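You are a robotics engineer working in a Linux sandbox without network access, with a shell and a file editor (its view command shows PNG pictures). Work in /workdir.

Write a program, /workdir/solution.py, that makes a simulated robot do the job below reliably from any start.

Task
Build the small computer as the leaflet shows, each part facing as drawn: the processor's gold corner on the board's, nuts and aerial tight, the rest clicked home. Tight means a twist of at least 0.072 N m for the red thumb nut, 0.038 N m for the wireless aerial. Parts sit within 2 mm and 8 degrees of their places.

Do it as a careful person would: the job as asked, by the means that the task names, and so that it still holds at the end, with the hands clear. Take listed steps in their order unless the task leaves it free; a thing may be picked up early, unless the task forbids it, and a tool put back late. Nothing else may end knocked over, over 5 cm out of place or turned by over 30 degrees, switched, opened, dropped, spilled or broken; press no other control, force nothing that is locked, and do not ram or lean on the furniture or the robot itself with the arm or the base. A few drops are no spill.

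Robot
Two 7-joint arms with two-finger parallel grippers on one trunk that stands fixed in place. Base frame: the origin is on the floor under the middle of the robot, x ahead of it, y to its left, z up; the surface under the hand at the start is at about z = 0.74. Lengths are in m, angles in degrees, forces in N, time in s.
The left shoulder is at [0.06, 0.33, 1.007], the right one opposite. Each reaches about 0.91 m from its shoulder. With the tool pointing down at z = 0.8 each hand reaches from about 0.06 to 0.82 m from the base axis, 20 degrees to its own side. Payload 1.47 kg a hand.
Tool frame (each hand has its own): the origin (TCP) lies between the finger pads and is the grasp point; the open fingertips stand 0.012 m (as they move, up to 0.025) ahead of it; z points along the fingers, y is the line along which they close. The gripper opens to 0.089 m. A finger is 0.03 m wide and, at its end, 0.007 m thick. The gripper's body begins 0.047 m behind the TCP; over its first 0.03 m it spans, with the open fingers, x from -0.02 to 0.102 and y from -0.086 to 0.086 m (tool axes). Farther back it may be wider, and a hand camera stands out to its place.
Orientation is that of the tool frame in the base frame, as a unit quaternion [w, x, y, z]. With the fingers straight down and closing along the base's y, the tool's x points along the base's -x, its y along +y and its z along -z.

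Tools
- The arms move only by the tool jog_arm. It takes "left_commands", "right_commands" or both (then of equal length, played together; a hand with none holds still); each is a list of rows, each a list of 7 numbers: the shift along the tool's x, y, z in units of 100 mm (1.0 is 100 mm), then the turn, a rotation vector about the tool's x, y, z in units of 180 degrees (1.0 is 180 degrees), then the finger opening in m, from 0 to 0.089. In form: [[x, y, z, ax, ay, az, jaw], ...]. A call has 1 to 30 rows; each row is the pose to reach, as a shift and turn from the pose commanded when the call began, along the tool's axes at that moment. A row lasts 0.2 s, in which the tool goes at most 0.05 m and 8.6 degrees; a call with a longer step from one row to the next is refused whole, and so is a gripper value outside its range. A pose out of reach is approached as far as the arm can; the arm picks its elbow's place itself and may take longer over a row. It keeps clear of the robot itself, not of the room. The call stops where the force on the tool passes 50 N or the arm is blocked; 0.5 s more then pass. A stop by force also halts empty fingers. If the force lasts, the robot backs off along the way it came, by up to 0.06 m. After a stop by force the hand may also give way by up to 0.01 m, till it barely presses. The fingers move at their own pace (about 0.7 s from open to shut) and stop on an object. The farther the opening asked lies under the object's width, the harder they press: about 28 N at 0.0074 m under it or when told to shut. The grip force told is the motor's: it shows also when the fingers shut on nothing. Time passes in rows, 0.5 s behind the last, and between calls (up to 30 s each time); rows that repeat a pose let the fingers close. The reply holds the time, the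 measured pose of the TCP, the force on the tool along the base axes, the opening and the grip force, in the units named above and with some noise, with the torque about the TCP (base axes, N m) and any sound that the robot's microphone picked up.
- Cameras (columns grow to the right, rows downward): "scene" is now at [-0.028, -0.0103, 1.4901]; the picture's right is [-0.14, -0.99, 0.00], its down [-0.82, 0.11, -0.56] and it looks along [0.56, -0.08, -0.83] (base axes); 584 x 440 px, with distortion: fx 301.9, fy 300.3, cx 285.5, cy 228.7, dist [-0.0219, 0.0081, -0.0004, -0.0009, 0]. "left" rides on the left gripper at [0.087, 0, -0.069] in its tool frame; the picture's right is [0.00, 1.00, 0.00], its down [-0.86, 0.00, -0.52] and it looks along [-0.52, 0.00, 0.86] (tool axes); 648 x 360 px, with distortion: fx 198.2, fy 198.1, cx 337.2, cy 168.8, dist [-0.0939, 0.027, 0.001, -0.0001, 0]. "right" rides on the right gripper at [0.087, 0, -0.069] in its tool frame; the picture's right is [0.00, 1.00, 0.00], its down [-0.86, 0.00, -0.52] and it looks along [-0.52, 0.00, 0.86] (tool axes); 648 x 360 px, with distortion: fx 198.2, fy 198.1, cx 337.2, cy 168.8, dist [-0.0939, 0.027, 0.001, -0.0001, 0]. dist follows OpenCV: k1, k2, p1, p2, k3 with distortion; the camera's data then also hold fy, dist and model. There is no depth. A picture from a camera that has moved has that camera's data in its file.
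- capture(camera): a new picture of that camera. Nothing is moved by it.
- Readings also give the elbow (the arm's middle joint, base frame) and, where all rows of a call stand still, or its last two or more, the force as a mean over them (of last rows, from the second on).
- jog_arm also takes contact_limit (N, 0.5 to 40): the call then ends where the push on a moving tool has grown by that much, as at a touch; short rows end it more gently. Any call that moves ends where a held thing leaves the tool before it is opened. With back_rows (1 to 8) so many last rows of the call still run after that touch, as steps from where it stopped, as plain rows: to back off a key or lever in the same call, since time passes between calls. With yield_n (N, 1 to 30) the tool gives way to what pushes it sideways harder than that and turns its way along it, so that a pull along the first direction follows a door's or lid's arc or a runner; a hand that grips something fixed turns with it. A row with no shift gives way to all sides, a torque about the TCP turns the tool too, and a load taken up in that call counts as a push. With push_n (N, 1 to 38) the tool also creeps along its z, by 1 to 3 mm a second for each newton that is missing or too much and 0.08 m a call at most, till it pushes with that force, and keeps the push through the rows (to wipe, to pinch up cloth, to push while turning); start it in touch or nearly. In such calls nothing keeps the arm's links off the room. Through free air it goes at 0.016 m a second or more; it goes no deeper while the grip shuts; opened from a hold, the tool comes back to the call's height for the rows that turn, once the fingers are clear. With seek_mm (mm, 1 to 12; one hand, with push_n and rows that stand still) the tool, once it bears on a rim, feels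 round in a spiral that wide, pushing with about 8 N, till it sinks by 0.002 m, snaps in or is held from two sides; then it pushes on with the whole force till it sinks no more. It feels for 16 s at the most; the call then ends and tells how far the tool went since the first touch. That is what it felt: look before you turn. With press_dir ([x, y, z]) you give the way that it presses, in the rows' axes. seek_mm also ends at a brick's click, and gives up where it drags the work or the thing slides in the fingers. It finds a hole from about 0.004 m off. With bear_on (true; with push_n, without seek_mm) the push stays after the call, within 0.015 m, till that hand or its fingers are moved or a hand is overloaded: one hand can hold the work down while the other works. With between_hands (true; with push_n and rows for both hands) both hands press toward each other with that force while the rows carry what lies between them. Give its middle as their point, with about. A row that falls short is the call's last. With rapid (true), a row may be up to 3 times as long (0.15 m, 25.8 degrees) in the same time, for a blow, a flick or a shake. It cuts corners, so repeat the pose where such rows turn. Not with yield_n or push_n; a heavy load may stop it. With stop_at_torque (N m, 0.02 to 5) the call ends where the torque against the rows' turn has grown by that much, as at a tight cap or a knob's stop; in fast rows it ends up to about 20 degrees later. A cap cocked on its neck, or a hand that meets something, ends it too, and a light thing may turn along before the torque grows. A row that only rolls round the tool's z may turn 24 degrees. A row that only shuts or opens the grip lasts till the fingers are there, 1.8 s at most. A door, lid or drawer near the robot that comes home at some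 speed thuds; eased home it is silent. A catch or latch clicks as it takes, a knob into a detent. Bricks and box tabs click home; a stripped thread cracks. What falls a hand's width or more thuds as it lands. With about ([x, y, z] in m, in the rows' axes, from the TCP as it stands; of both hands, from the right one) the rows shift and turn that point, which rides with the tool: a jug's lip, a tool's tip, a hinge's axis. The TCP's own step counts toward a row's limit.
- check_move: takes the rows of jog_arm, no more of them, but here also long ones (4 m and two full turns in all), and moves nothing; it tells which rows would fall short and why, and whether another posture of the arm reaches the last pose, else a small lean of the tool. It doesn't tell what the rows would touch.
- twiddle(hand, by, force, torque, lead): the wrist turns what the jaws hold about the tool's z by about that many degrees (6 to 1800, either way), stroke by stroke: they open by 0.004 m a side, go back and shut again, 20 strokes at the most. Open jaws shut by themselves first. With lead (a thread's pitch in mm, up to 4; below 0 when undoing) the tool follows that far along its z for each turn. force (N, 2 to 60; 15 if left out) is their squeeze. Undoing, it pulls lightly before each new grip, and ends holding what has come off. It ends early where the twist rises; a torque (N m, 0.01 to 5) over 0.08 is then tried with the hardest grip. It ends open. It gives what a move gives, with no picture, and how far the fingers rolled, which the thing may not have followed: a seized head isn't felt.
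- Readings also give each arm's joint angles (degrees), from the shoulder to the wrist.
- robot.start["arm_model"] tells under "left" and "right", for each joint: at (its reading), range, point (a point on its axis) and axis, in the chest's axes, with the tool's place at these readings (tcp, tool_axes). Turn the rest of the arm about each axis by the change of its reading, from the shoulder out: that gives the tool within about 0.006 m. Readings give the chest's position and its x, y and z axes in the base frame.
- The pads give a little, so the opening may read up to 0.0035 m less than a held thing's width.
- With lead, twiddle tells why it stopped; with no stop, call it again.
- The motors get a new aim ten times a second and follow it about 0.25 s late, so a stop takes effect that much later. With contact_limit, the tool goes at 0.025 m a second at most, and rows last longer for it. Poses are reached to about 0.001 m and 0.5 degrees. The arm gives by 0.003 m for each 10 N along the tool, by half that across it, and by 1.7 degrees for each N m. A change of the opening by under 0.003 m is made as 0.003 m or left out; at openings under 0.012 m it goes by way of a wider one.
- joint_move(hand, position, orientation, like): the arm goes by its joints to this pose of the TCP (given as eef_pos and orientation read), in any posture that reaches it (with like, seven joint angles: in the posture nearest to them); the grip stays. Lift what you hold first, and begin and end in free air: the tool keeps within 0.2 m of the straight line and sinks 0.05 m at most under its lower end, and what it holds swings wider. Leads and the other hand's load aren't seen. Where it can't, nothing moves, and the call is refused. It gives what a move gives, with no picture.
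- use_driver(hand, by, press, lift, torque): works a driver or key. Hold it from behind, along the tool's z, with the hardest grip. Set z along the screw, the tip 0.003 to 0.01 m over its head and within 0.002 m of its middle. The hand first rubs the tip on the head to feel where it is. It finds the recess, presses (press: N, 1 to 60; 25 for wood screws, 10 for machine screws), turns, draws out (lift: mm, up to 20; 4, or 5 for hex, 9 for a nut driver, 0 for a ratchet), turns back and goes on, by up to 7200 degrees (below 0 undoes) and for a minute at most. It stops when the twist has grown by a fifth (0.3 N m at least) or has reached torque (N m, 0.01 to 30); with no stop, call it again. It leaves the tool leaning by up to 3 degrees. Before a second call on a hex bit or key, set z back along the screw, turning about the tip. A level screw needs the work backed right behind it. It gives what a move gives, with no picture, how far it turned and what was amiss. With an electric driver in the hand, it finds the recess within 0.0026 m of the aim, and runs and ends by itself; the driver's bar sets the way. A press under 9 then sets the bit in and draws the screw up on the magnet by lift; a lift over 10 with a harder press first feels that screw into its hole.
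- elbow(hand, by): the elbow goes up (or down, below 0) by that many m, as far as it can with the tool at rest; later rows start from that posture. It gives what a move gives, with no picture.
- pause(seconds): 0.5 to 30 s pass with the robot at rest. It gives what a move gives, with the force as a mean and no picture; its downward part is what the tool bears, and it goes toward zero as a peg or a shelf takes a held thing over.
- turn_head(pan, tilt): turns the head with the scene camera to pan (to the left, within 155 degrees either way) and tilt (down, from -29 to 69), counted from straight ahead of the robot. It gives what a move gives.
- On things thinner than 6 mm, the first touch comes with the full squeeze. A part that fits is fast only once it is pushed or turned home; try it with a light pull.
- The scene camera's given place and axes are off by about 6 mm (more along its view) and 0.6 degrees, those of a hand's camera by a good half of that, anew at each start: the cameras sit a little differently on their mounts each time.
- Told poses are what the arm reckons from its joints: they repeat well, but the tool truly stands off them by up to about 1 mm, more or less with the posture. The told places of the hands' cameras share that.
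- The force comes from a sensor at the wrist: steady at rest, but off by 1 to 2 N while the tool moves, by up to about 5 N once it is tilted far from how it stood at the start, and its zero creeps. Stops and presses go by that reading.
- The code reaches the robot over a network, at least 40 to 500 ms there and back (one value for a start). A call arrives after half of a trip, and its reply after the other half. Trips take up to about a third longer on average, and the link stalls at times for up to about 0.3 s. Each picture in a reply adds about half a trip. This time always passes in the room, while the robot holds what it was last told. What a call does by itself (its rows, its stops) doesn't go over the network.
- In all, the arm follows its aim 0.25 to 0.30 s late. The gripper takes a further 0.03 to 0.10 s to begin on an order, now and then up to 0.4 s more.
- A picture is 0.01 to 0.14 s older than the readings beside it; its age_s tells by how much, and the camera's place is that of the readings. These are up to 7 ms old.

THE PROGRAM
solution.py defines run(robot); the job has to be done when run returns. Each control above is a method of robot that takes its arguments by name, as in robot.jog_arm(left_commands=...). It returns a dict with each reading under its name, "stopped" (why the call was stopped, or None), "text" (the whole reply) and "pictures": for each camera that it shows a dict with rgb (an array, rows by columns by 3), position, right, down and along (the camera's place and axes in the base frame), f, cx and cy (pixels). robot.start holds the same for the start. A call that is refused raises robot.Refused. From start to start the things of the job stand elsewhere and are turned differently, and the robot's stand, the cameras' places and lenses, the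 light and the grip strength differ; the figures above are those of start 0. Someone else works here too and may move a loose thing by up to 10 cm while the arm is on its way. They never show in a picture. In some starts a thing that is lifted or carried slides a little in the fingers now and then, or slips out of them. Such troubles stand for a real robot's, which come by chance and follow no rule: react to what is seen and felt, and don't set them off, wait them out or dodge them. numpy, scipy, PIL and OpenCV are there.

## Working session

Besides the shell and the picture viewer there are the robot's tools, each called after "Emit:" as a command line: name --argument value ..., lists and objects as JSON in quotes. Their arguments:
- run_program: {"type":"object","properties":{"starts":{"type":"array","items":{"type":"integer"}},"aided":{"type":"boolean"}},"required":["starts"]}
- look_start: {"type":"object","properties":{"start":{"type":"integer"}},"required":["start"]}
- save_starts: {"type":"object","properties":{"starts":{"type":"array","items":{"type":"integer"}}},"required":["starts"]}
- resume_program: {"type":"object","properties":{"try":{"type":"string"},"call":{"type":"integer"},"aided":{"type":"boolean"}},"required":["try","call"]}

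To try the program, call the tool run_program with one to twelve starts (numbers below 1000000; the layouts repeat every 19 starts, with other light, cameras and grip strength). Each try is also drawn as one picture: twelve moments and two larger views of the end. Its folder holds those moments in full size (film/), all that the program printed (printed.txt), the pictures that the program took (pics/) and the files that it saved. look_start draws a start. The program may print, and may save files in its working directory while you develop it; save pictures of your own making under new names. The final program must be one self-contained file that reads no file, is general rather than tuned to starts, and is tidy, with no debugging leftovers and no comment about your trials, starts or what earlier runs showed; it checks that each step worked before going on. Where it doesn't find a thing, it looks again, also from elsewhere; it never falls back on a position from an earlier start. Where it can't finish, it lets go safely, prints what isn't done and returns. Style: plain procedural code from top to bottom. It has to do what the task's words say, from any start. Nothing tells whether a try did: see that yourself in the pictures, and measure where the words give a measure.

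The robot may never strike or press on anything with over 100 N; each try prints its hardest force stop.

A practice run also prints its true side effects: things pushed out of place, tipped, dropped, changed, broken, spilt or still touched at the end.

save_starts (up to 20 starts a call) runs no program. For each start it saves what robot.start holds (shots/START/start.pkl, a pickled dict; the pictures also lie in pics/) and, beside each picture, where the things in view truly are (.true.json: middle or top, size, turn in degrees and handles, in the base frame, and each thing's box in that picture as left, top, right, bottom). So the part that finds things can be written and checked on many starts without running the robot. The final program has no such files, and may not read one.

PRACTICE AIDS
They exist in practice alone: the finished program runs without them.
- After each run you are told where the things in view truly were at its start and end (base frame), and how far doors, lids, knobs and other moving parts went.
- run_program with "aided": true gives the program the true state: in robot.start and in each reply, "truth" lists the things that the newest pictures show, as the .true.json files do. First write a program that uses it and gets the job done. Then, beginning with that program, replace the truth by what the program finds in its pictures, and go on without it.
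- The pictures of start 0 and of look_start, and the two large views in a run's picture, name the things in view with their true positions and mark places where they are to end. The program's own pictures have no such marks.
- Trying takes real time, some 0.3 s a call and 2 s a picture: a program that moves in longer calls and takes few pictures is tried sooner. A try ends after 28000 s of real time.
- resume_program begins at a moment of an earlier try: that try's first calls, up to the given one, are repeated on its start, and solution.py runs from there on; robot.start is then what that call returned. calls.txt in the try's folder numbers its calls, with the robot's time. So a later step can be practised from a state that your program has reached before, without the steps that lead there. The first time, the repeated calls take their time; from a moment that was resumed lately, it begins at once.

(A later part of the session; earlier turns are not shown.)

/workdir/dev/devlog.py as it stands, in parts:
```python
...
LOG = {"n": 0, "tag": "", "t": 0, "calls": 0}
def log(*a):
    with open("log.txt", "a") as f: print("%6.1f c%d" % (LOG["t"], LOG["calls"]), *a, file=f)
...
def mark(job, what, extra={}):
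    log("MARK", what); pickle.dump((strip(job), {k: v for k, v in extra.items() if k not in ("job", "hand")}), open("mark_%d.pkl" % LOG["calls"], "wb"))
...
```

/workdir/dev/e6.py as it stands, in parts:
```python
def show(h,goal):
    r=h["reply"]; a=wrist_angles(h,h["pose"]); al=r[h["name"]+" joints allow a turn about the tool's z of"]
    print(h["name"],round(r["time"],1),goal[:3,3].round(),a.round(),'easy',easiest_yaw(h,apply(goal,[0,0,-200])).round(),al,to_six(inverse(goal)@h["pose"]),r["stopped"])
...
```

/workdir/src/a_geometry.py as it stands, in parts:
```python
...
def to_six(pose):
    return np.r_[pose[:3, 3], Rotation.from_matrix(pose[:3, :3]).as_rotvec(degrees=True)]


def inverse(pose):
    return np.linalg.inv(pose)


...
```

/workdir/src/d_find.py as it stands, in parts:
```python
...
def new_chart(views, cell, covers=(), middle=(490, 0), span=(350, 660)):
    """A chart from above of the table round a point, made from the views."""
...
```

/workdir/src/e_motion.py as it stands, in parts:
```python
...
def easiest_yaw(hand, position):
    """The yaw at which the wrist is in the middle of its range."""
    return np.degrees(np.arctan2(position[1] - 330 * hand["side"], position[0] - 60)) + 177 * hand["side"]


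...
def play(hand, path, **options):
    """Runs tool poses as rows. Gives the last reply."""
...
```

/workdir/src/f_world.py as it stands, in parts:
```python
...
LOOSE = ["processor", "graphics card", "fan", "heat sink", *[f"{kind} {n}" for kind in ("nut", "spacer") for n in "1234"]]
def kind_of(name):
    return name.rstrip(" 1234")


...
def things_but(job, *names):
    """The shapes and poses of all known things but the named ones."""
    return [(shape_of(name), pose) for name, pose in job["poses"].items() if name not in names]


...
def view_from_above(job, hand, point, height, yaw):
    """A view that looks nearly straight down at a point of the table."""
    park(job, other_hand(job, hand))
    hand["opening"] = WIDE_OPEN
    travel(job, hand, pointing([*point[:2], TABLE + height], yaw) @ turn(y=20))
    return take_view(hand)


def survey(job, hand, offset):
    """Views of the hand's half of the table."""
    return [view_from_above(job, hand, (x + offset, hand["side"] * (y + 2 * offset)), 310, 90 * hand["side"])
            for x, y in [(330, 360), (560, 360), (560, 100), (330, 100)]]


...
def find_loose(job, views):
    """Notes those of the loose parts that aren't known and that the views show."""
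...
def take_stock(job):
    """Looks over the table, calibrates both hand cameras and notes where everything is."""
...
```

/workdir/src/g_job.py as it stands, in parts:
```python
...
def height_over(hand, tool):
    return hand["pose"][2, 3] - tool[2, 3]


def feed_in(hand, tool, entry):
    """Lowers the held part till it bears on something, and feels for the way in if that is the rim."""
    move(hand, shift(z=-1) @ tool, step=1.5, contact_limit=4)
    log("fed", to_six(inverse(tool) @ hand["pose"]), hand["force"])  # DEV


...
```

```bash
cd /workdir && cat src/e_motion.py src/f_world.py
```

```text
# ---------------------------------------------------------------- moving the arms

DOWN = turn(y=180)
WIDE_OPEN = 89.0
MOUNT = shift(87, 0, -69) @ turn(y=-31.17) @ turn(z=90)


def new_hand(robot, name):
    hand = {"robot": robot, "name": name, "side": 1 if name == "left" else -1, "opening": WIDE_OPEN,
            "camera": {"mount": MOUNT, "error": np.eye(4), "gains": np.ones(3)}, "holds": None}
    note_readings(hand, robot.start)
    return hand


def note_readings(hand, reply):
    name = hand["name"]
    hand["pose"] = shift(*(1000 * np.array(reply[name + "_eef_pos"])))
    hand["pose"][:3, :3] = Rotation.from_quat(np.roll(reply[name + "_orientation"], -1)).as_matrix()
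    hand["width"] = 1000 * reply[name + "_width"]
    hand["force"] = np.array(reply.get(name + "_mean force", reply[name + "_force"]))
    hand["reply"] = reply  # DEV


def pointing(position, yaw, lean=(0.0, 0.0)):
    """The tool pointing down, turned about the vertical and then leant about a level axis."""
    return shift(*position) @ turn(*lean) @ turn(z=yaw) @ DOWN


def easiest_yaw(hand, position):
    """The yaw at which the wrist is in the middle of its range."""
    return np.degrees(np.arctan2(position[1] - 330 * hand["side"], position[0] - 60)) + 177 * hand["side"]


def wrist_angles(hand, pose):
    """The yaw, within the wrist's range, and the lean of a tool pose."""
    axis = np.cross([0, 0, -1], pose[:3, 2])
    lean = axis / (length(axis) + 1e-12) * np.degrees(np.arctan2(length(axis), -pose[2, 2]))
    middle = easiest_yaw(hand, apply(pose, [0, 0, -200]))
    return np.r_[middle + wrap(heading(turn(*-lean) @ pose @ DOWN) - middle), lean[:2]]


def line_to(hand, start, goal, step):
    """Poses for one row each along a straight line, slower at both ends."""
    first, last = (np.r_[pose[:3, 3], wrist_angles(hand, pose)] for pose in (start, goal))
    way = last - first
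    count = int(np.ceil(max(length(way[:3]) / step, length(way[3:]) / 7.5, 0.1)))
    shares = [1.0] if count < 2 else np.r_[np.arange(0.5, count), count] / count
    return [pointing(at[:3], at[3], at[4:]) for at in first + np.outer(shares, way)]


def play(hand, path, **options):
    """Runs tool poses as rows. Gives the last reply."""
    origin = hand["pose"]
    for first in range(0, len(path), 22):
        part = path[first:first + 22]
        rows = [[*(to_six(inverse(origin) @ pose) / np.repeat([100, 180], 3)).tolist(), hand["opening"] / 1000]
                for pose in part]
        reply = hand["robot"].jog_arm(**{hand["name"] + "_commands": rows}, **options)
        note_readings(hand, reply)
        log_move(hand, part[-1], options, reply)  # DEV
        origin = part[-1]
        if reply["stopped"]:
            break
    return reply


def move(hand, *goals, step=45.0, rest=0, **options):
    """Moves through the goals in straight lines and stays for a number of rows."""
    path = []
    for start, goal in zip((hand["pose"], *goals), goals):
        path += line_to(hand, start, goal, step)
    return play(hand, path + path[-1:] * rest, **options)


def set_opening(hand, opening):
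    hand["opening"] = float(np.clip(opening, 0, WIDE_OPEN))
    return play(hand, [hand["pose"]] * 2)


def wrist_strain(hand, pose):
    """How far the wrist is from the middle of its range at a pose."""
    return abs(wrist_angles(hand, pose)[0] - easiest_yaw(hand, apply(pose, [0, 0, -200])))


def take_view(hand):
    picture = hand["robot"].capture(camera=hand["name"])["pictures"][hand["name"]]
    log_view(hand, picture)  # DEV
    told = shift(*(1000 * np.array(picture["position"])))
    told[:3, :3] = Rotation.from_matrix(np.c_[picture["right"], picture["down"], picture["along"]]).as_matrix()
    return make_view({"picture": picture, "told": told, "reading": hand["pose"], "opening": hand["width"]},
                     hand["camera"])


# ---------------------------------------------------------------- keeping track of the things on the table

CAMERA_BOX = box(20, 104, -17, 17, -130, -56)
LOOSE = ["processor", "graphics card", "fan", "heat sink", *[f"{kind} {n}" for kind in ("nut", "spacer") for n in "1234"]]


def kind_of(name):
    return name.rstrip(" 1234")


def shape_of(name):
    return SHAPES[kind_of(name)]


def things_but(job, *names):
    """The shapes and poses of all known things but the named ones."""
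    return [(shape_of(name), pose) for name, pose in job["poses"].items() if name not in names]


def things_near(job, name):
    """The things that may hide a part of the named one."""
    shape, pose = shape_of(name), job["poses"][name]
    return [thing for thing in things_but(job, name) if clearance(shape[:1], pose, [thing]) < 100]


def hand_shape(job, hand):
    """The gripper with its camera and what it holds, in the tool's frame."""
    if hand["holds"]:
        return gripper_shape(hand["width"]) + [CAMERA_BOX] + placed(shape_of(hand["holds"]), hand["load"])
    return gripper_shape(hand["opening"]) + gripper_shape(hand["width"]) + [CAMERA_BOX]


def travel(job, hand, goal):
    """Goes up, across and down to the goal, as low as the things on the way allow."""
    shape, others = hand_shape(job, hand), things_but(job, hand["holds"])
    way = [hand["pose"], *line_to(hand, hand["pose"], goal, 25)]
    height = TABLE + 50 + max(pose[2, 3] - corners_of(shape, pose)[:, 2].min() for pose in way)
    room = min(18, clearance(shape, way[0], others) - 2, clearance(shape, way[-1], others) - 2)
    for pose in way:
        while height < TABLE + 400 and clearance(shape, at_height(pose, height), others) < max(room, 8):
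            height += 15
    start, end = (at_height(pose, max(height, pose[2, 3])) for pose in (way[0], goal))
    move(hand, start, end, goal, rest=1)
    if hand["holds"]:
        job["poses"][hand["holds"]] = hand["pose"] @ hand["load"]


def park(job, hand):
    goal = pointing([300, 500 * hand["side"], TABLE + 320], 150 * hand["side"])
    if length((hand["pose"] - goal)[:3, 3]) > 20:
        travel(job, hand, goal)


def other_hand(job, hand):
    return job["hands"][hand is job["hands"][0]]


def view_from_above(job, hand, point, height, yaw):
    """A view that looks nearly straight down at a point of the table."""
    park(job, other_hand(job, hand))
    hand["opening"] = WIDE_OPEN
    travel(job, hand, pointing([*point[:2], TABLE + height], yaw) @ turn(y=20))
    return take_view(hand)


def survey(job, hand, offset):
    """Views of the hand's half of the table."""
    return [view_from_above(job, hand, (x + offset, hand["side"] * (y + 2 * offset)), 310, 90 * hand["side"])
            for x, y in [(330, 360), (560, 360), (560, 100), (330, 100)]]


def resting_poses(kind):
    rests, step, span = RESTS[kind]
    return [shift(z=TABLE) @ turn(z=yaw) @ rest for rest in rests for yaw in range(0, span, step)]


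def fit_loose(job, name, views, span):
    """Fits a thing that lies within a span of its noted pose to the views. Tells whether it is there."""
    kind, pose, others = kind_of(name), job["poses"][name], things_near(job, name)
    middle = shift(*corners_of(SHAPES[kind], pose).mean(0))
    shape = placed(SHAPES[kind], inverse(middle) @ pose)
    turns = [0] if kind in ROUND or span < 3 else range(-6, 7, 3)
    rise, lean = (3, 4) if kind in ("graphics card", "heat sink", "fan") else (0.4, 0.5)
    found = search(shape, [middle @ turn(z=yaw) for yaw in turns], views, lattice(1, span, span, 0), others)
    found, edges = refine(shape, found, views, [3, 3, rise, lean, lean, 0.01 if kind in ROUND else 4], others, 1.5)
    colours = likeness(shape, found, views, others)
    log("fit", name, to_six(inverse(middle) @ found), "edges %.2f colours %.2f" % (edges, colours))  # DEV
    if edges + colours > 0.9:
        job["poses"][name] = found @ inverse(middle) @ pose
    return edges + colours > 0.9


def nearest_views(views, pose, count):
    return sorted(views, key=lambda view: length((view["pose"] - pose)[:2, 3]))[:count]


def find_fixtures(job, views):
    """Notes the leaflet, the board on its stand and the holder with its parts."""
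    chart = new_chart(views, 6)
    for name in ("leaflet", "board", "holder"):
        pose, score = spot(chart, LOOKS.get(name, SHAPES[name]), resting_poses(name))[0]
        if name not in job["poses"] and score > 0.5:
            job["poses"][name] = pose
            if name != "leaflet":
                fit_loose(job, name, nearest_views(views, pose, 4), 7)
            riders = {"leaflet": {}, "board": {"stand": np.eye(4)}, "holder": IN_HOLDER}[name]
            job["poses"].update({rider: job["poses"][name] @ place for rider, place in riders.items()})


def find_loose(job, views):
    """Notes those of the loose parts that aren't known and that the views show."""
    for kind, names in itertools.groupby([name for name in LOOSE if name not in job["poses"]], kind_of):
        chart = new_chart(views, 3, things_but(job, "holder"))
        candidates = spot(chart, SHAPES[kind], resting_poses(kind), 8)
        log("spot", kind, [(pose[:2, 3].round().tolist(), round(float(score), 2)) for pose, score in candidates])  # DEV
        for name in names:
            while name not in job["poses"] and candidates and candidates[0][1] > 0.45:
                job["poses"][name] = pose = candidates.pop(0)[0]
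                if not fit_loose(job, name, nearest_views(views, pose, 3), 5):
                    del job["poses"][name]


def calibrate(job, hand):
    """Learns how the hand's camera truly sits, from views all round the frame."""
    park(job, other_hand(job, hand))
    middle, views = job["poses"]["frame"][:3, 3], []
    for yaw, lean, height in [(-120, 0, 120), (-60, 25, 150), (0, 0, 100), (60, 25, 150), (120, 0, 75)]:
        yaw = easiest_yaw(hand, middle) + yaw * hand["side"]
        travel(job, hand, pointing(middle + [0, 0, height], yaw) @ turn(y=lean))
        views.append(take_view(hand))
    mount = MOUNT @ from_six(np.median([to_six(inverse(view["reading"] @ MOUNT) @ view["told"]) for view in views], 0))
    error, pose, edges = camera_error(SHAPES["frame"], job["poses"]["frame"], views)
    log("calibrated", hand["name"], to_six(error), to_six(pose), edges, mount[:3, 3])  # DEV
    if edges > 0.7:
        hand["camera"].update(error=error, mount=mount)
        job["poses"]["frame"] = pose
    return edges > 0.7


def take_stock(job):
    """Looks over the table, calibrates both hand cameras and notes where everything is."""
    surveys = [survey(job, hand, 0) for hand in job["hands"]]

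    def best_views():
        return [make_view(view, hand["camera"]) for hand, views in zip(job["hands"], surveys) for view in views]
    for hand, views in zip(job["hands"], surveys):
        hand["camera"]["gains"] = hand["camera"]["gains"] * colour_balance(views)
    job["poses"]["frame"] = spot(new_chart(best_views(), 6), SHAPES["frame"], resting_poses("frame"))[0][0]
    if not all(calibrate(job, hand) for hand in job["hands"][::-1]):
        return False
    find_fixtures(job, best_views())
    find_loose(job, best_views())
    return True


def fit_assembly(job, name, views):
    """Fits the frame or the board on it to the views and moves the noted assembly along. Tells whether it is there."""
    pose = job["poses"][name]
    level = shift(*pose[:2, 3], TABLE + 12 + job["seats"][name][2, 3]) @ turn(z=heading(pose))
    found, edges = refine(shape_of(name), level, views, [3, 3, 0.6, 0.2, 0.2, 2], things_near(job, name))
    log("assembly", name, to_six(inverse(level) @ found), "edges %.2f" % edges)  # DEV
    if edges > 0.45:
        for part in job["seats"]:
            job["poses"][part] = found @ inverse(pose) @ job["poses"][part]
    return edges > 0.45
```

```bash
cd /workdir && cat src/g_job.py dev/devlog.py dev/mk.py dev/sf.py
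```

```text
# ---------------------------------------------------------------- picking up

FINGER_ROOM = 5.0


def grips_from_above(kind):
    """The grips with which a part is fitted, as the tool's pose in the part's frame and the width."""
    return [(pointing([x, y, tips + tip_depth(width)], yaw + flip), width)
            for x, y, tips, yaw, width in GRIPS[kind] for flip in (0, 180)]


def reach_cost(hand, pose):
    """How awkward a tool pose is for the arm."""
    away = length(pose[:2, 3] - [60, 330 * hand["side"]])
    strain = wrist_strain(hand, pose)
    return strain / 100 + max(strain - 145, 0) + max(away - 560, 0) / 25 + max(away - 720, 190 - away, 0) / 5


def crowding(pose, width, others):
    """How close the open gripper comes to other things at a pose."""
    gap = clearance(gripper_shape(min(width + 2 * FINGER_ROOM, WIDE_OPEN)) + [CAMERA_BOX], pose, others)
    return max(12 - gap, 0) / 3 + 5 * max(2 - gap, 0)


def seat_turns(name):
    return range(0, 360, 30) if kind_of(name) in ROUND else (0, 180) if name == "heat sink" else (0,)


def plan_grip(job, name, seat):
    """The hand and grip that suit both taking a part and fitting it."""
    others, plans = things_but(job, name), []
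    for grip, width in grips_from_above(kind_of(name)):
        take = job["poses"][name] @ grip
        puts = [job["poses"]["frame"] @ seat @ turn(z=yaw) @ grip for yaw in seat_turns(name)]
        tight = crowding(take, width, others) + (0 if kind_of(name) in ROUND else crowding(puts[0], width - 4, others))
        for hand in job["hands"]:
            detour = length(to_six(inverse(hand["pose"]) @ take)) / 400
            cost = tight + detour + reach_cost(hand, take) + min(reach_cost(hand, put) for put in puts)
            plans.append((cost, hand, grip, width))
    cost, hand, grip, width = min(plans, key=lambda plan: plan[0])
    log("plan", name, hand["name"], "cost %.1f" % cost, width, wrist_angles(hand, job["poses"][name] @ grip))  # DEV
    return hand, grip, width


def turn_fan_as_drawn(job, view):
    """Notes which of its four sides the fan turns where, by its seven blades."""
    angles = np.radians(np.arange(0, 360, 3))
    ring = np.vstack([np.c_[radius * np.cos(angles), radius * np.sin(angles), 0 * angles + 11] for radius in (14, 17)])
    colour = sample(view["image"], pixels_of(view, apply(job["poses"]["fan"], ring))[None])[0]
    phase = np.degrees(np.angle((colour[:, 2] - colour[:, 0]) @ np.exp(7j * np.tile(angles, 2)))) / 7
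    yaw = min((0, 90, 180, 270), key=lambda yaw: abs(wrap(phase - yaw - 1.3, 360 / 7)))
    log("fan phase", phase, yaw, wrap(phase - yaw - 1.3, 360 / 7))  # DEV
    job["poses"]["fan"] = job["poses"]["fan"] @ turn(z=yaw)


def hover_over(job, name, grip, width):
    """The tool pose short of a grip from which the camera sees the part before the fingers."""
    depth = tip_depth(width) - corners_of(shape_of(name), inverse(grip))[:, 2].min()
    return job["poses"][name] @ grip @ shift(z=-depth - 22)


def close_on(job, hand, name, grip, width):
    """Moves from the hover onto the part and shuts the fingers. Tells whether they hold it."""
    goal = job["poses"][name] @ grip
    move(hand, hover_over(job, name, grip, width) @ shift(z=14), step=10)
    if move(hand, goal @ shift(z=-3), step=5, contact_limit=6)["stopped"]:
        return False
    move(hand, goal, contact_limit=6, rest=1)
    miss = to_six(inverse(hand["pose"]) @ goal)
    set_opening(hand, width - 12)
    log("closed", name, hand["width"], width, miss, hand["force"])  # DEV
    if not max(width - 4.5, 0.5) < hand["width"] < width + 3:
        return False
    hand.update(holds=name, load=from_six(miss * [1, 0, 1, 0, 1, 0]) @ inverse(grip), held_width=hand["width"])
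    return True


def let_go(job, hand, rise):
    """Opens the fingers and draws back."""
    if hand["holds"]:
        job["poses"][hand["holds"]] = hand["pose"] @ hand["load"]
    hand["holds"] = None
    set_opening(hand, max(hand["width"] + 8, hand["opening"]))
    move(hand, hand["pose"] @ shift(z=-rise), step=15, rest=1)


def pick_up(job, name, seat):
    """Looks at a part closely and takes it. Gives the hand that holds it, if any."""
    looked = False
    for _ in range(5):
        hand, grip, width = plan_grip(job, name, seat)
        hover = hover_over(job, name, grip, width)
        if looked and length(to_six(inverse(hand["pose"]) @ hover)) < 8:
            if close_on(job, hand, name, grip, width):
                move(hand, shift(z=30) @ hand["pose"], step=10)
                return hand
            let_go(job, hand, 50)
            return None
        park(job, other_hand(job, hand))
        hand["opening"] = min(width + 2 * FINGER_ROOM, WIDE_OPEN)
        travel(job, hand, hover)
        view = take_view(hand)
        looked = fit_loose(job, name, [view], 2 if name in IN_HOLDER else 6)
        if not looked:
            return None
        if name == "fan":
            turn_fan_as_drawn(job, view)
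    return None


def check_load(job, hand, view):
    """Measures how the held part sits in the fingers. Tells whether it is still there."""
    name = hand["holds"]
    pads = shift(z=tip_depth(hand["width"]) - 8)
    shape = placed(shape_of(name), inverse(pads) @ hand["load"])
    leeway = [2, 1, 2, 2, 3, 1] if name == "board" else [1.5, 0.3, 1, 0.3, 2, 0.3]
    found, edges = refine(shape, view["tool"] @ pads, [view], leeway)
    slip = inverse(view["tool"] @ pads) @ found
    log("load", name, to_six(slip), "edges %.2f colours %.2f" % (edges, likeness(shape, found, [view])), hand["width"])  # DEV
    if name == "board":
        hand["load"] = pads @ slip @ inverse(pads) @ hand["load"]
    job["poses"][name] = view["tool"] @ hand["load"]
    return hand["width"] > hand["held_width"] - 1.5


# ---------------------------------------------------------------- fitting


def bring_over(job, hand, seat, entry):
    """Carries the held part to just over its seat. Gives the tool's pose with the part seated."""
    name = hand["holds"]
    others = things_but(job, name)
    base = "board" if "board" in job["seats"] and name not in ("aerial", "drive") and kind_of(name) != "nut" else "frame"

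    def tool_at(place):
        return job["poses"][base] @ inverse(job["seats"][base]) @ place @ inverse(hand["load"])

    def cost(place):
        tool = tool_at(place)
        outward = tool[:2, 0] @ (tool - job["poses"]["frame"])[:2, 3] / 100
        return reach_cost(hand, tool) + crowding(shift(z=4) @ tool, hand["width"], others) / 5 - outward
    place = min((seat @ turn(z=yaw) for yaw in seat_turns(name)), key=cost)
    travel(job, hand, shift(z=entry + 14) @ tool_at(place))
    view = take_view(hand)
    if not check_load(job, hand, view) or not fit_assembly(job, base, [view]):
        return None
    for height in (8, 4.5, 2):
        move(hand, shift(z=entry + height) @ tool_at(place), step=4)
    return tool_at(place)


def height_over(hand, tool):
    return hand["pose"][2, 3] - tool[2, 3]


def feed_in(hand, tool, entry):
    """Lowers the held part till it bears on something, and feels for the way in if that is the rim."""
    move(hand, shift(z=-1) @ tool, step=1.5, contact_limit=4)
    log("fed", to_six(inverse(tool) @ hand["pose"]), hand["force"])  # DEV


def fit_part(job, name, seat, entry):
    LOG["tag"] = name.replace(" ", "_")  # DEV
    kind = kind_of(name)
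    hand = pick_up(job, name, seat)
    if hand is None:
        return False
    tool = bring_over(job, hand, seat, entry)
    if tool is None:
        return False
    mark(job, "over " + name, locals())  # DEV
    feed_in(hand, tool, entry)
    if kind in ("nut", "aerial"):
        reply = hand["robot"].twiddle(hand=hand["name"], by=1800, force=25, torque=0.11, lead=0.7)
        note_readings(hand, reply)
        log("twiddle", reply["text"], {k: v for k, v in reply.items() if not k.startswith(("left", "right", "text", "truth"))})  # DEV
    elif kind not in ("spacer", "processor"):
        play(hand, [hand["pose"]] * 8, push_n=10 if kind == "board" else 36)
    log("home", to_six(inverse(tool) @ hand["pose"]), hand["force"])  # DEV
    let_go(job, hand, 45)
    job["poses"][name] = job["poses"]["frame"] @ seat
    job["seats"][name] = seat
    take_view(hand)
    return True


def run(robot):
    job = {"hands": [new_hand(robot, "left"), new_hand(robot, "right")], "poses": {}, "seats": {"frame": np.eye(4)}}
    job = resumed(job, robot)  # DEV
    if not job["poses"]:
        take_stock(job)
    for kind, seat, entry in STEPS[len(job["seats"]) - 1:]:
        mark(job, "step " + kind)  # DEV
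        if kind == "graphics card": job["seats"][kind] = seat; continue  # DEV
        name = [name for name in job["poses"] if kind_of(name) == kind and name not in job["seats"]][0]
        if not fit_part(job, name, seat, entry):
            print("Not done:", name)
            return
        if name == "nut 1": return  # DEV

import pickle, time, os
np.set_printoptions(suppress=True, linewidth=200, precision=2)
LOG = {"n": 0, "tag": "", "t": 0, "calls": 0}
def log(*a):
    with open("log.txt", "a") as f: print("%6.1f c%d" % (LOG["t"], LOG["calls"]), *a, file=f)
def log_view(hand, picture):
    d = dict(picture, cam=hand["name"], camera=dict(hand["camera"]), pose=hand["pose"], read={k: v for k, v in hand["reply"].items() if k not in ("pictures", "truth", "arm_model")},
             poses=dict(LOG["job"]["poses"]), seats=dict(LOG["job"]["seats"]), holds=hand["holds"], load=hand.get("load"), truth=LOG.get("truth"))
    pickle.dump(d, open("snap_%03d_%s.pkl" % (LOG["n"], LOG["tag"]), "wb")); log("view", LOG["n"], hand["name"]); LOG["n"] += 1
def log_move(hand, goal, options, reply):
    extra = {k: v for k, v in reply.items() if not k.startswith(("left", "right", "text", "truth", "time", "chest", "head", "pictures")) and v is not None}
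    log("  mv", hand["name"][0], goal[:3, 3].round(1), "err", to_six(inverse(goal) @ hand["pose"]), "F", hand["force"], "w %.1f" % hand["width"], options or "", extra or "")
class Counted:
    def __init__(s, r): s.r = r; s.start = r.start; s.Refused = r.Refused
    def __getattr__(s, n):
        def f(**k):
            LOG["calls"] += 1
            r = getattr(s.r, n)(**k); LOG["t"] = r.get("time", LOG["t"]); LOG["truth"] = r.get("truth")
            with open("texts.txt", "a") as o: print("c%d" % LOG["calls"], n, r["text"], file=o)
            return r
        return f
def strip(job): return dict(job, hands=[{k: v for k, v in h.items() if k not in ("robot", "reply")} for h in job["hands"]])
def mark(job, what, extra={}):
    log("MARK", what); pickle.dump((strip(job), {k: v for k, v in extra.items() if k not in ("job", "hand")}), open("mark_%d.pkl" % LOG["calls"], "wb"))
def resumed(job, robot):
    if RESUME:
        import base64, zlib
        job, LOG["extra"] = pickle.loads(zlib.decompress(base64.b64decode(RESUME[1]))); LOG["calls"] = RESUME[0]
        for h in job["hands"]: note_readings(h, robot.start)
    for h in job["hands"]: h["robot"] = Counted(robot)
    LOG["job"] = job
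    return job
import sys,glob,re,base64,zlib
# mk.py            dev build;  mk.py RUN CALL [extra.py]  dev build that resumes;  mk.py final
a=sys.argv[1:]; parts=[open(f).read() for f in sorted(glob.glob('/workdir/src/*.py'))]
if a==['final']:
    s=''.join(l for l in ''.join(parts).splitlines(True) if '# DEV' not in l)
else:
    extra=[open(x).read() for x in a if x.endswith('.py')]; a=[x for x in a if not x.endswith('.py')]
    r=(int(a[1]),base64.b64encode(zlib.compress(open(f'/workdir/runs/{a[0]}/mark_{a[1]}.pkl','rb').read())).decode()) if a else None
    s=parts[0]+f'\nRESUME={r!r}\n'+open('/workdir/dev/devlog.py').read()+''.join(parts[1:]+extra)
compile(s,'s','exec'); open('/workdir/solution.py','w').write(s); print(len(s.splitlines()),'lines')
import re,glob,pickle,time
import os; os.environ['OPENBLAS_NUM_THREADS']='1'
for f in sorted(glob.glob('/workdir/src/*.py')): exec(compile(open(f).read(),f,'exec'))
from g import load,save,grid
np.set_printoptions(suppress=True,linewidth=160,precision=2)
MR=np.eye(4); MR[:3,:3]=np.array([[0,1,0],[-0.8556,0,-0.5176],[-0.5176,0,0.8556]]).T
MOUNTS={'right':shift(86.9,-0.6,-69.08)@MR,'left':shift(86.4,-1.0,-69.1)@MR}
def V(p,c=None,gains=None):
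    d=load(p); h=d['cam']
    if h=='scene': return None
    told=shift(*(1000*np.array(d["position"]))); told[:3,:3]=Rotation.from_matrix(np.c_[d["right"],d["down"],d["along"]]).as_matrix()
    cam=d['camera'] if c is None else {'gains':np.ones(3) if gains is None else gains,'error':from_six(c),'mount':MOUNTS[h]}
    return dict(make_view({'picture':d,'told':told,'opening':1000*d['read'][h+'_width']},cam),d=d)
def corrected(v,c): return dict(v,pose=v['told']@from_six(c))
def draw(view,items,s=4,pad=12,maxw=900,others=()):
    L=[match_edges(view,sh,T,1.0,[o for j,o in enumerate(items) if j!=i]+list(others)) for i,(sh,T) in enumerate(items)]
    P=np.vstack([l['pixels'] for l in L])
    if not len(P): return np.zeros((10,10,3),np.uint8)
    lo=np.maximum(P.min(0)-pad,0).astype(int); hi=(P.max(0)+pad).astype(int)
    im=(255*(view['image'][lo[1]:hi[1],lo[0]:hi[0]]/255)**0.6).astype(np.uint8); s=min(s,maxw/max(im.shape[:2]))
    im=cv2.resize(im,None,fx=s,fy=s,interpolation=cv2.INTER_CUBIC)
    for l in L:
        for p,t,o in zip(l['pixels'],l['trust'],l['offset']):
            q=((p-lo+0.5)*s-0.5).round().astype(int); im[max(q[1]-1,0):q[1]+1,max(q[0]-1,0):q[0]+1]=(0,255,0) if t>0.3 and abs(o)<0.8 else (255,0,255)
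    return im[::-1,::-1].copy()
def shapefit(objs,views,corr0,free_corr=True,sig=1.0,its=(2,1.5,1,1,1),vs=(0.4,0.4,0.4,0.1,0.1,0.1),name='a',cols=3,maxw=620,show=None):
    """objs: list of (text, pose, leeway); text has {name=value} or {name} fields"""
    par={}
    for t,_,_ in objs:
        for n,v in re.findall(r'\{(\w+)=([-\d.]+)\}',t): par[n]=float(v)
    names=list(par); p0=np.array([par[n] for n in names]); codes=[compile(re.sub(r'\{(\w+)(=[-\d.]+)?\}',r'P_\1',t),'m','eval') for t,_,_ in objs]
    def build(p): 
        g=dict(globals(),**{'P_'+n:v for n,v in zip(names,p)}); return [eval(c,g) for c in codes]
    ed=lambda sh:np.vstack([s['edges'] for s in sh if s['outlined']])
    n=len(names); no=len(objs); nv=len(views)
    x=np.r_[np.zeros(n+6*no),corr0 if free_corr else np.zeros(9),np.zeros(6*nv)]; ic=n+6*no
    lee=np.r_[[sig]*n,np.concatenate([o[2] for o in objs]),[4,4,4,.4,.4,.4,1,1,1] if free_corr else [1e-3]*9,list(vs)*nv]
    def getview(x,k):
        v=corrected(views[k],x[ic:ic+9]) if free_corr else dict(views[k]); D=v['tool']@from_six(x[ic+9+6*k:ic+15+6*k])@inverse(v['tool']); v['pose']=D@v['pose']; v['tool']=D@v['tool']; return v
    for reach in its:
        shapes=build(p0+x[:n]); E0=[ed(s) for s in shapes]; dE=[[ed(s) for s in build(p0+x[:n]+0.01*e)] for e in np.eye(n)]
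        poses=[o[1]@from_six(x[n+6*i:n+6*i+6]) for i,o in enumerate(objs)]
        R=[];J=[];W=[]
        for k in range(nv):
            v=getview(x,k)
            for i in range(no):
                l=match_edges(v,shapes[i],poses[i],reach,[(shapes[j],poses[j]) for j in range(no) if j!=i])
                if not len(l['points']): continue
                def f(x,E=None):
                    v=getview(x,k); ll=l if E is None else dict(l,points=E[l['edge'],0]+l['along'][:,None]*(E[l['edge'],1]-E[l['edge'],0]))
                    return misses(ll,v['lens'],inverse(v['pose'])@objs[i][1]@from_six(x[n+6*i:n+6*i+6]))
                r=f(x); j=np.zeros((len(r),len(x)),np.float32)
                for a in range(n):
                    if np.abs(dE[a][i]-E0[i]).max()>0: j[:,a]=(f(x,dE[a][i])-r)/0.01
                for a in [*range(n+6*i,n+6*i+6),*range(ic,ic+9),*range(ic+9+6*k,ic+15+6*k)]:
                    y=x.copy(); y[a]+=0.01; j[:,a]=(f(y)-r)/0.01
                R.append(r);J.append(j);W.append(l['weight']*l['trust'])
        R=np.concatenate(R);J=np.vstack(J).astype(float);W=np.concatenate(W); d=np.zeros(len(x))
        for _ in range(4):
            w=W/(1+((R+J@d)/(0.4*reach))**2); H=(J.T*w)@J+np.diag(1/lee**2); d=-np.linalg.solve(H,(J.T*w)@R+x/lee**2)
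        x=x+d
    sd=np.sqrt(np.diag(np.linalg.inv(H)))
    print('median miss',np.median(abs(R+J@d)[W>0.5]).round(3),len(R))
    print(' '.join(f'{a}={b:.2f}({c:.1f})' for a,b,c in zip(names,p0+x[:n],sd)))
    poses=[o[1]@from_six(x[n+6*i:n+6*i+6]) for i,o in enumerate(objs)]; shapes=build(p0+x[:n])
    for i,T in enumerate(poses): print('pose',to_six(T),x[n+6*i:n+6*i+6])
    if free_corr: print('corr',x[ic:ic+9],sd[ic:ic+9])
    print('view sd',x[ic+9:].reshape(-1,6).std(0))
    save(name,grid([draw(getview(x,k),list(zip(shapes,poses)),6,maxw=maxw) for k in (show or range(nv))],cols))
    return x[ic:ic+9],poses
X3=np.array([0.05,2.4,-3.88,0.25,0.24,-0.04,0.24,-0.73,-0.06])
def AB(c=X3): return [V(p,c) for p in sorted(glob.glob('/workdir/runs/005_start3/snap*'))],[V(p,c) for p in sorted(glob.glob('/workdir/runs/007_start3/snap*'))]
```

```bash
cd /workdir && tail -n +101 runs/010_start3/log.txt | cut -c1-220; grep -E "^c5[3-6] " runs/010_start3/texts.txt | cut -c1-900
```

```text
 133.3 c64   mv l [561.2 176.4 796.8] err [ 0.31 -0.06 -0.    0.   -0.   -0.  ] F [-0.3  0.2 -0.1] w 12.0  
 137.4 c65   mv l [320.6 -73.9 814.7] err [ 0.54 -0.61 -0.03  0.22 -0.12 -0.53] F [-0.2  0.  -0.1] w 12.0  
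 137.4 c66 view 22 left
 137.4 c66 load spacer 2 [-0.04  0.01  0.37 -0.   -0.21 -0.  ] edges 0.90 colours 1.00 12.0
 137.4 c66 assembly frame [-1.35 -0.25  0.06 -0.06 -0.   -0.11] edges 0.96
 139.0 c67   mv l [320.3 -72.3 809. ] err [-0.52 -0.02 -0.08 -0.    0.31  0.38] F [-0.6  0.1  0.2] w 12.0  
 139.9 c68   mv l [320.3 -72.3 805.5] err [ 0.04 -0.46 -0.18 -0.23 -0.22 -0.13] F [-0.1  0.1  0.1] w 12.0  
 140.8 c69   mv l [320.3 -72.3 803. ] err [-0.06  0.18  0.42  0.37  0.13 -0.13] F [-0.2  0.5 -0.1] w 12.0  
 140.8 c69 MARK over spacer 2
 145.1 c70   mv l [320.3 -72.3 778. ] err [ 0.16  0.16 -0.58 -0.23 -0.22 -0.13] F [-0.7  1.1  2.9] w 12.0 {'contact_limit': 4} 
 145.1 c70 fed [ 0.16  0.16  0.42 -0.23 -0.22 -0.13] [-0.7  1.1  2.9]
 145.1 c70 home [ 0.16  0.16  0.42 -0.23 -0.22 -0.13] [-0.7  1.1  2.9]
 146.4 c71   mv l [320.1 -72.4 778.6] err [-0.17  0.09  0.9   0.1   0.06  0.16] F [-0.25  0.17  0.41] w 20.4  
 148.1 c72   mv l [320.1 -72.5 822.7] err [ 0.29  0.16 -0.4  -0.06  0.1   0.1 ] F [-0.5 -0.2  0.1] w 20.4  
 148.1 c73 view 23 left
 148.1 c73 MARK step spacer
 148.1 c73 plan spacer 3 right cost 6.7 13 [-90.     0.01   0.02]
 152.9 c74   mv l [ 300.  500. 1060.] err [ 0.38 -0.34 -0.1   0.16 -0.28  0.02] F [-0.38  0.38  0.05] w 20.4  
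 159.5 c75   mv r [212.1 322.  829.7] err [ 0.5  -0.   -0.28  0.31 -0.17  0.08] F [ 0.4 -0.1  0.2] w 22.8  
 160.7 c76   mv r [212.1 322.  800.6] err [-0.    0.1  -0.77  0.22 -0.09  0.16] F [0.1 0.2 0. ] w 22.8  
 160.7 c77 view 24 right
 160.7 c77 fit spacer 3 [ 6.49 -5.68  0.01  0.   -0.   -0.  ] edges 0.07 colours 0.00
c53 jog_arm time: 115.3
c54 jog_arm time: 117.0
c55 jog_arm time: 118.3
c56 jog_arm time: 120.2
```

View /workdir/runs/010_start3/film.png

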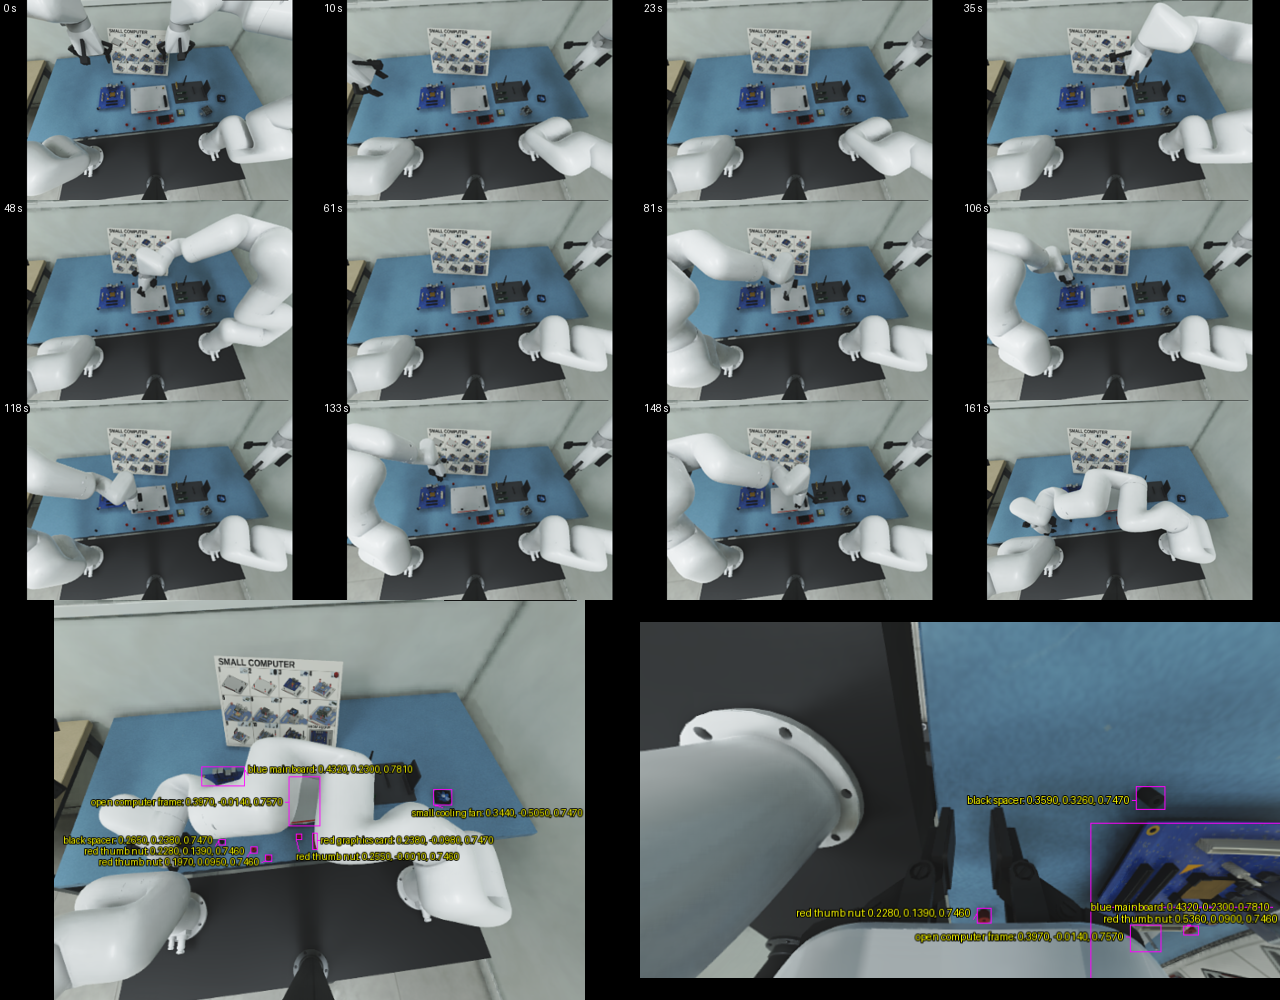

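```bash
cd /workdir && python3 - <<'E'
import re
p='src/f_world.py'; s=open(p).read()
s=s.replace('''def find_loose(job, views):
    """Notes those of the loose parts that aren't known and that the views show."""
    for kind, names in itertools.groupby([name for name in LOOSE if name not in job["poses"]], kind_of):
        chart = new_chart(views, 3, things_but(job, "holder"))''','''def find_loose(job, views, **area):
    """Notes those of the loose parts that aren't known and that the views show."""
    for kind, names in itertools.groupby([name for name in LOOSE if name not in job["poses"]], kind_of):
        chart = new_chart(views, 3, things_but(job, "holder"), **area)''')
s+='''

def look_again(job, name):
    """Looks for a part that isn't where it was noted: first round that place, then over the whole table."""
    last = job["poses"].pop(name)[:3, 3]
    hand = job["hands"][int(last[1] < 0)]
    point = [np.clip(last[0], 300, 560), last[1]]
    views = [view_from_above(job, hand, point, 220, easiest_yaw(hand, point) + yaw) for yaw in (-80, 80)]
    find_loose(job, views, middle=last, span=(170, 170))
    if name not in job["poses"]:
        find_loose(job, [view for hand in job["hands"] for view in survey(job, hand, 20)])
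    return name in job["poses"]
'''
open(p,'w').write(s)
p='src/g_job.py'; s=open(p).read()
s=s.replace('''        if not looked:
            return None
        if name == "fan":''','''        if not looked and not look_again(job, name):
            return None
        if looked and name == "fan":''')
s=s.replace('''    log("fed", to_six(inverse(tool) @ hand["pose"]), hand["force"])  # DEV
''','''    log("fed", to_six(inverse(tool) @ hand["pose"]), hand["force"])  # DEV
    if height_over(hand, tool) > entry - 4:
        play(hand, [hand["pose"]] * 3, push_n=8, seek_mm=3)
        log("sought", to_six(inverse(tool) @ hand["pose"]), hand["force"])  # DEV
''')
s=s.replace('''    mark(job, "over " + name, locals())  # DEV
    feed_in(hand, tool, entry)''','''    return seat_part(job, hand, seat, entry, tool)


def seat_part(job, hand, seat, entry, tool):
    mark(job, "over " + hand["holds"], locals())  # DEV
    name = hand["holds"]
    kind = kind_of(name)
    feed_in(hand, tool, entry)''')
s=s.replace('''    if not job["poses"]:
        take_stock(job)
''','''    if not job["poses"]:
        take_stock(job)
    for hand in job["hands"]:  # DEV
        if hand["holds"]: seat_part(job, hand, **LOG["extra"])  # DEV
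''')
open(p,'w').write(s)
p='dev/devlog.py'; s=open(p).read()
s=s.replace('''"chest", "head", "pictures")) and v is not None}''','''"chest", "head", "pictures", "stopped in")) and v is not None}
    if "stopped" in extra: extra["stopped"] = extra["stopped"].split("; the commanded")[0][8:]''')
open(p,'w').write(s)
E
python3 dev/mk.py 010_start3 53; grep -A22 "^c54 " runs/010_start3/texts.txt | cut -c1-200
```

```text
1100 lines
c54 jog_arm time: 117.0
left_eef_pos: [0.3202, 0.0799, 0.8004]
left_orientation: [0.002, 0.705, 0.709, -0.001]
left_force: [-0.2, 0.1, 0.5]
left_wrist_torque: [0.0, -0.02, -0.01]
left_width: 0.0124
left_grasp_force: 27.6
left_joint angles: [50.1, -2.0, -6.3, 151.3, -0.3, 30.5, 134.3]
left_elbow: [0.0909, 0.3021, 1.3018]
right_eef_pos: [0.3006, -0.5007, 1.0582]
right_orientation: [0.0, 0.965, 0.261, -0.002]
right_force: [0.2, 0.0, -0.3]
right_wrist_torque: [0.01, 0.02, 0.01]
right_width: 0.0888
right_grasp_force: 0.1
right_joint angles: [67.8, -85.0, -40.0, 126.5, -50.7, 124.3, -1.1]
right_elbow: [-0.0181, -0.6102, 1.0731]
left joints allow a turn about the tool's z of: [310.0, -40.0]
chest position: [-0.0001, -0.0, 1.0069]
chest axes: [[1.0, 0.0, 0.0], [0.0, 1.0, 0.0], [0.0, 0.0, 1.0]]
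head pan, tilt: [-6.8, 61.6]
stopped in row 6 (left hand): the force on the tool changed by as much as was asked; the commanded pose now lies on the row's line, as far along as the tool got
c55 jog_arm time: 118.3
```

Emit:
resume_program --try "010_start3" --call 53 --aided true

```text
start 3: the program crashed; ended at 115 s after 0 calls; force stops 0; side effects: wj pc spacer1 is still touched; picture: runs/011_start3/film.png
truly, at the start (base frame, m): open computer frame middle [0.397, -0.014, 0.757], turned -90.0 degrees; blue mainboard middle [0.432, 0.23, 0.781], turned -90.0 degrees; new processor middle [0.272, -0.205, 0.756], turned -90.0 degrees; black spacer middle [0.561, 0.177, 0.747], turned -7.0 degrees; black spacer middle [0.55, 0.265, 0.747], turned -28.0 degrees; black spacer middle [0.212, 0.322, 0.747], turned -24.0 degrees; black spacer middle [0.359, 0.326, 0.747], turned 170.0 degrees; red thumb nut middle [0.228, 0.139, 0.746], turned 35.0 degrees; red thumb nut middle [0.536, 0.09, 0.746], turned 162.0 degrees; red thumb nut middle [0.255, -0.001, 0.746], turned 160.0 degrees; red thumb nut middle [0.197, 0.095, 0.746], turned -98.0 degrees; short memory module middle [0.363, -0.235, 0.761], turned -90.0 degrees; short memory module middle [0.409, -0.235, 0.761], turned -90.0 degrees; finned heat sink middle [0.26, -0.366, 0.757], turned -69.0 degrees; small cooling fan middle [0.344, -0.505, 0.747], turned 76.0 degrees; yellow power module middle [0.475, -0.215, 0.764], turned -90.0 degrees
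truly, at the end (base frame, m): open computer frame middle [0.397, -0.014, 0.757], turned -90.0 degrees; blue mainboard middle [0.432, 0.23, 0.781], turned -90.0 degrees; new processor middle [0.272, -0.205, 0.756], turned -90.0 degrees; black spacer middle [0.561, 0.177, 0.747], turned -7.0 degrees; black spacer middle [0.32, 0.081, 0.784], turned 64.0 degrees; black spacer middle [0.212, 0.322, 0.747], turned -24.0 degrees; black spacer middle [0.359, 0.326, 0.747], turned 170.0 degrees; red thumb nut middle [0.228, 0.139, 0.746], turned 35.0 degrees; red thumb nut middle [0.536, 0.09, 0.746], turned 162.0 degrees; red thumb nut middle [0.255, -0.001, 0.746], turned 160.0 degrees; red thumb nut middle [0.197, 0.095, 0.746], turned -98.0 degrees; short memory module middle [0.363, -0.235, 0.761], turned -90.0 degrees; short memory module middle [0.409, -0.235, 0.761], turned -90.0 degrees; finned heat sink middle [0.26, -0.366, 0.757], turned -69.0 degrees; small cooling fan middle [0.344, -0.505, 0.747], turned 76.0 degrees; yellow power module middle [0.475, -0.215, 0.764], turned -90.0 degrees
Traceback (most recent call last):
  File "solution.py", line 1092, in run
    if hand["holds"]: seat_part(job, hand, **LOG["extra"])  # DEV
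                      ~~~~~~~~~^^^^^^^^^^^^^^^^^^^^^^^^^^^
TypeError: seat_part() got an unexpected keyword argument 'name'
```

```bash
cd /workdir && sed -i 's/seat_part(job, hand, \*\*LOG\["extra"\])/seat_part(job, hand, *[LOG["extra"][k] for k in ("seat", "entry", "tool")])/' src/g_job.py && python3 dev/mk.py 010_start3 53
```

```text
1100 lines
```

Emit:
resume_program --try "010_start3" --call 53 --aided true

```text
start 3: the program ran to its end; ended at 226 s after 54 calls; force stops 0; side effects: none; picture: runs/012_start3/film.png
truly, at the start (base frame, m): open computer frame middle [0.397, -0.014, 0.757], turned -90.0 degrees; blue mainboard middle [0.432, 0.23, 0.781], turned -90.0 degrees; new processor middle [0.272, -0.205, 0.756], turned -90.0 degrees; black spacer middle [0.561, 0.177, 0.747], turned -7.0 degrees; black spacer middle [0.55, 0.265, 0.747], turned -28.0 degrees; black spacer middle [0.212, 0.322, 0.747], turned -24.0 degrees; black spacer middle [0.359, 0.326, 0.747], turned 170.0 degrees; red thumb nut middle [0.228, 0.139, 0.746], turned 35.0 degrees; red thumb nut middle [0.536, 0.09, 0.746], turned 162.0 degrees; red thumb nut middle [0.255, -0.001, 0.746], turned 160.0 degrees; red thumb nut middle [0.197, 0.095, 0.746], turned -98.0 degrees; short memory module middle [0.363, -0.235, 0.761], turned -90.0 degrees; short memory module middle [0.409, -0.235, 0.761], turned -90.0 degrees; finned heat sink middle [0.26, -0.366, 0.757], turned -69.0 degrees; small cooling fan middle [0.344, -0.505, 0.747], turned 76.0 degrees; yellow power module middle [0.475, -0.215, 0.764], turned -90.0 degrees
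truly, at the end (base frame, m): open computer frame middle [0.397, -0.014, 0.757], turned -90.0 degrees; blue mainboard middle [0.449, 0.259, 0.781], turned -73.0 degrees; new processor middle [0.272, -0.205, 0.756], turned -90.0 degrees; black spacer middle [0.32, 0.083, 0.759], turned 65.0 degrees; black spacer middle [0.359, 0.328, 0.747], turned 172.0 degrees; red thumb nut middle [0.228, 0.139, 0.746], turned 35.0 degrees; red thumb nut middle [0.536, 0.09, 0.746], turned 162.0 degrees; red thumb nut middle [0.255, -0.001, 0.746], turned 160.0 degrees; red thumb nut middle [0.197, 0.095, 0.746], turned -98.0 degrees; short memory module middle [0.363, -0.235, 0.761], turned -90.0 degrees; short memory module middle [0.409, -0.235, 0.761], turned -90.0 degrees; finned heat sink middle [0.26, -0.366, 0.757], turned -69.0 degrees; small cooling fan middle [0.344, -0.505, 0.747], turned 76.0 degrees; yellow power module middle [0.475, -0.215, 0.764], turned -90.0 degrees; red graphics card middle [0.238, -0.098, 0.747], turned 91.0 degrees; slim system drive middle [0.407, -0.398, 0.794], turned -90.0 degrees
Not done: spacer 4
```

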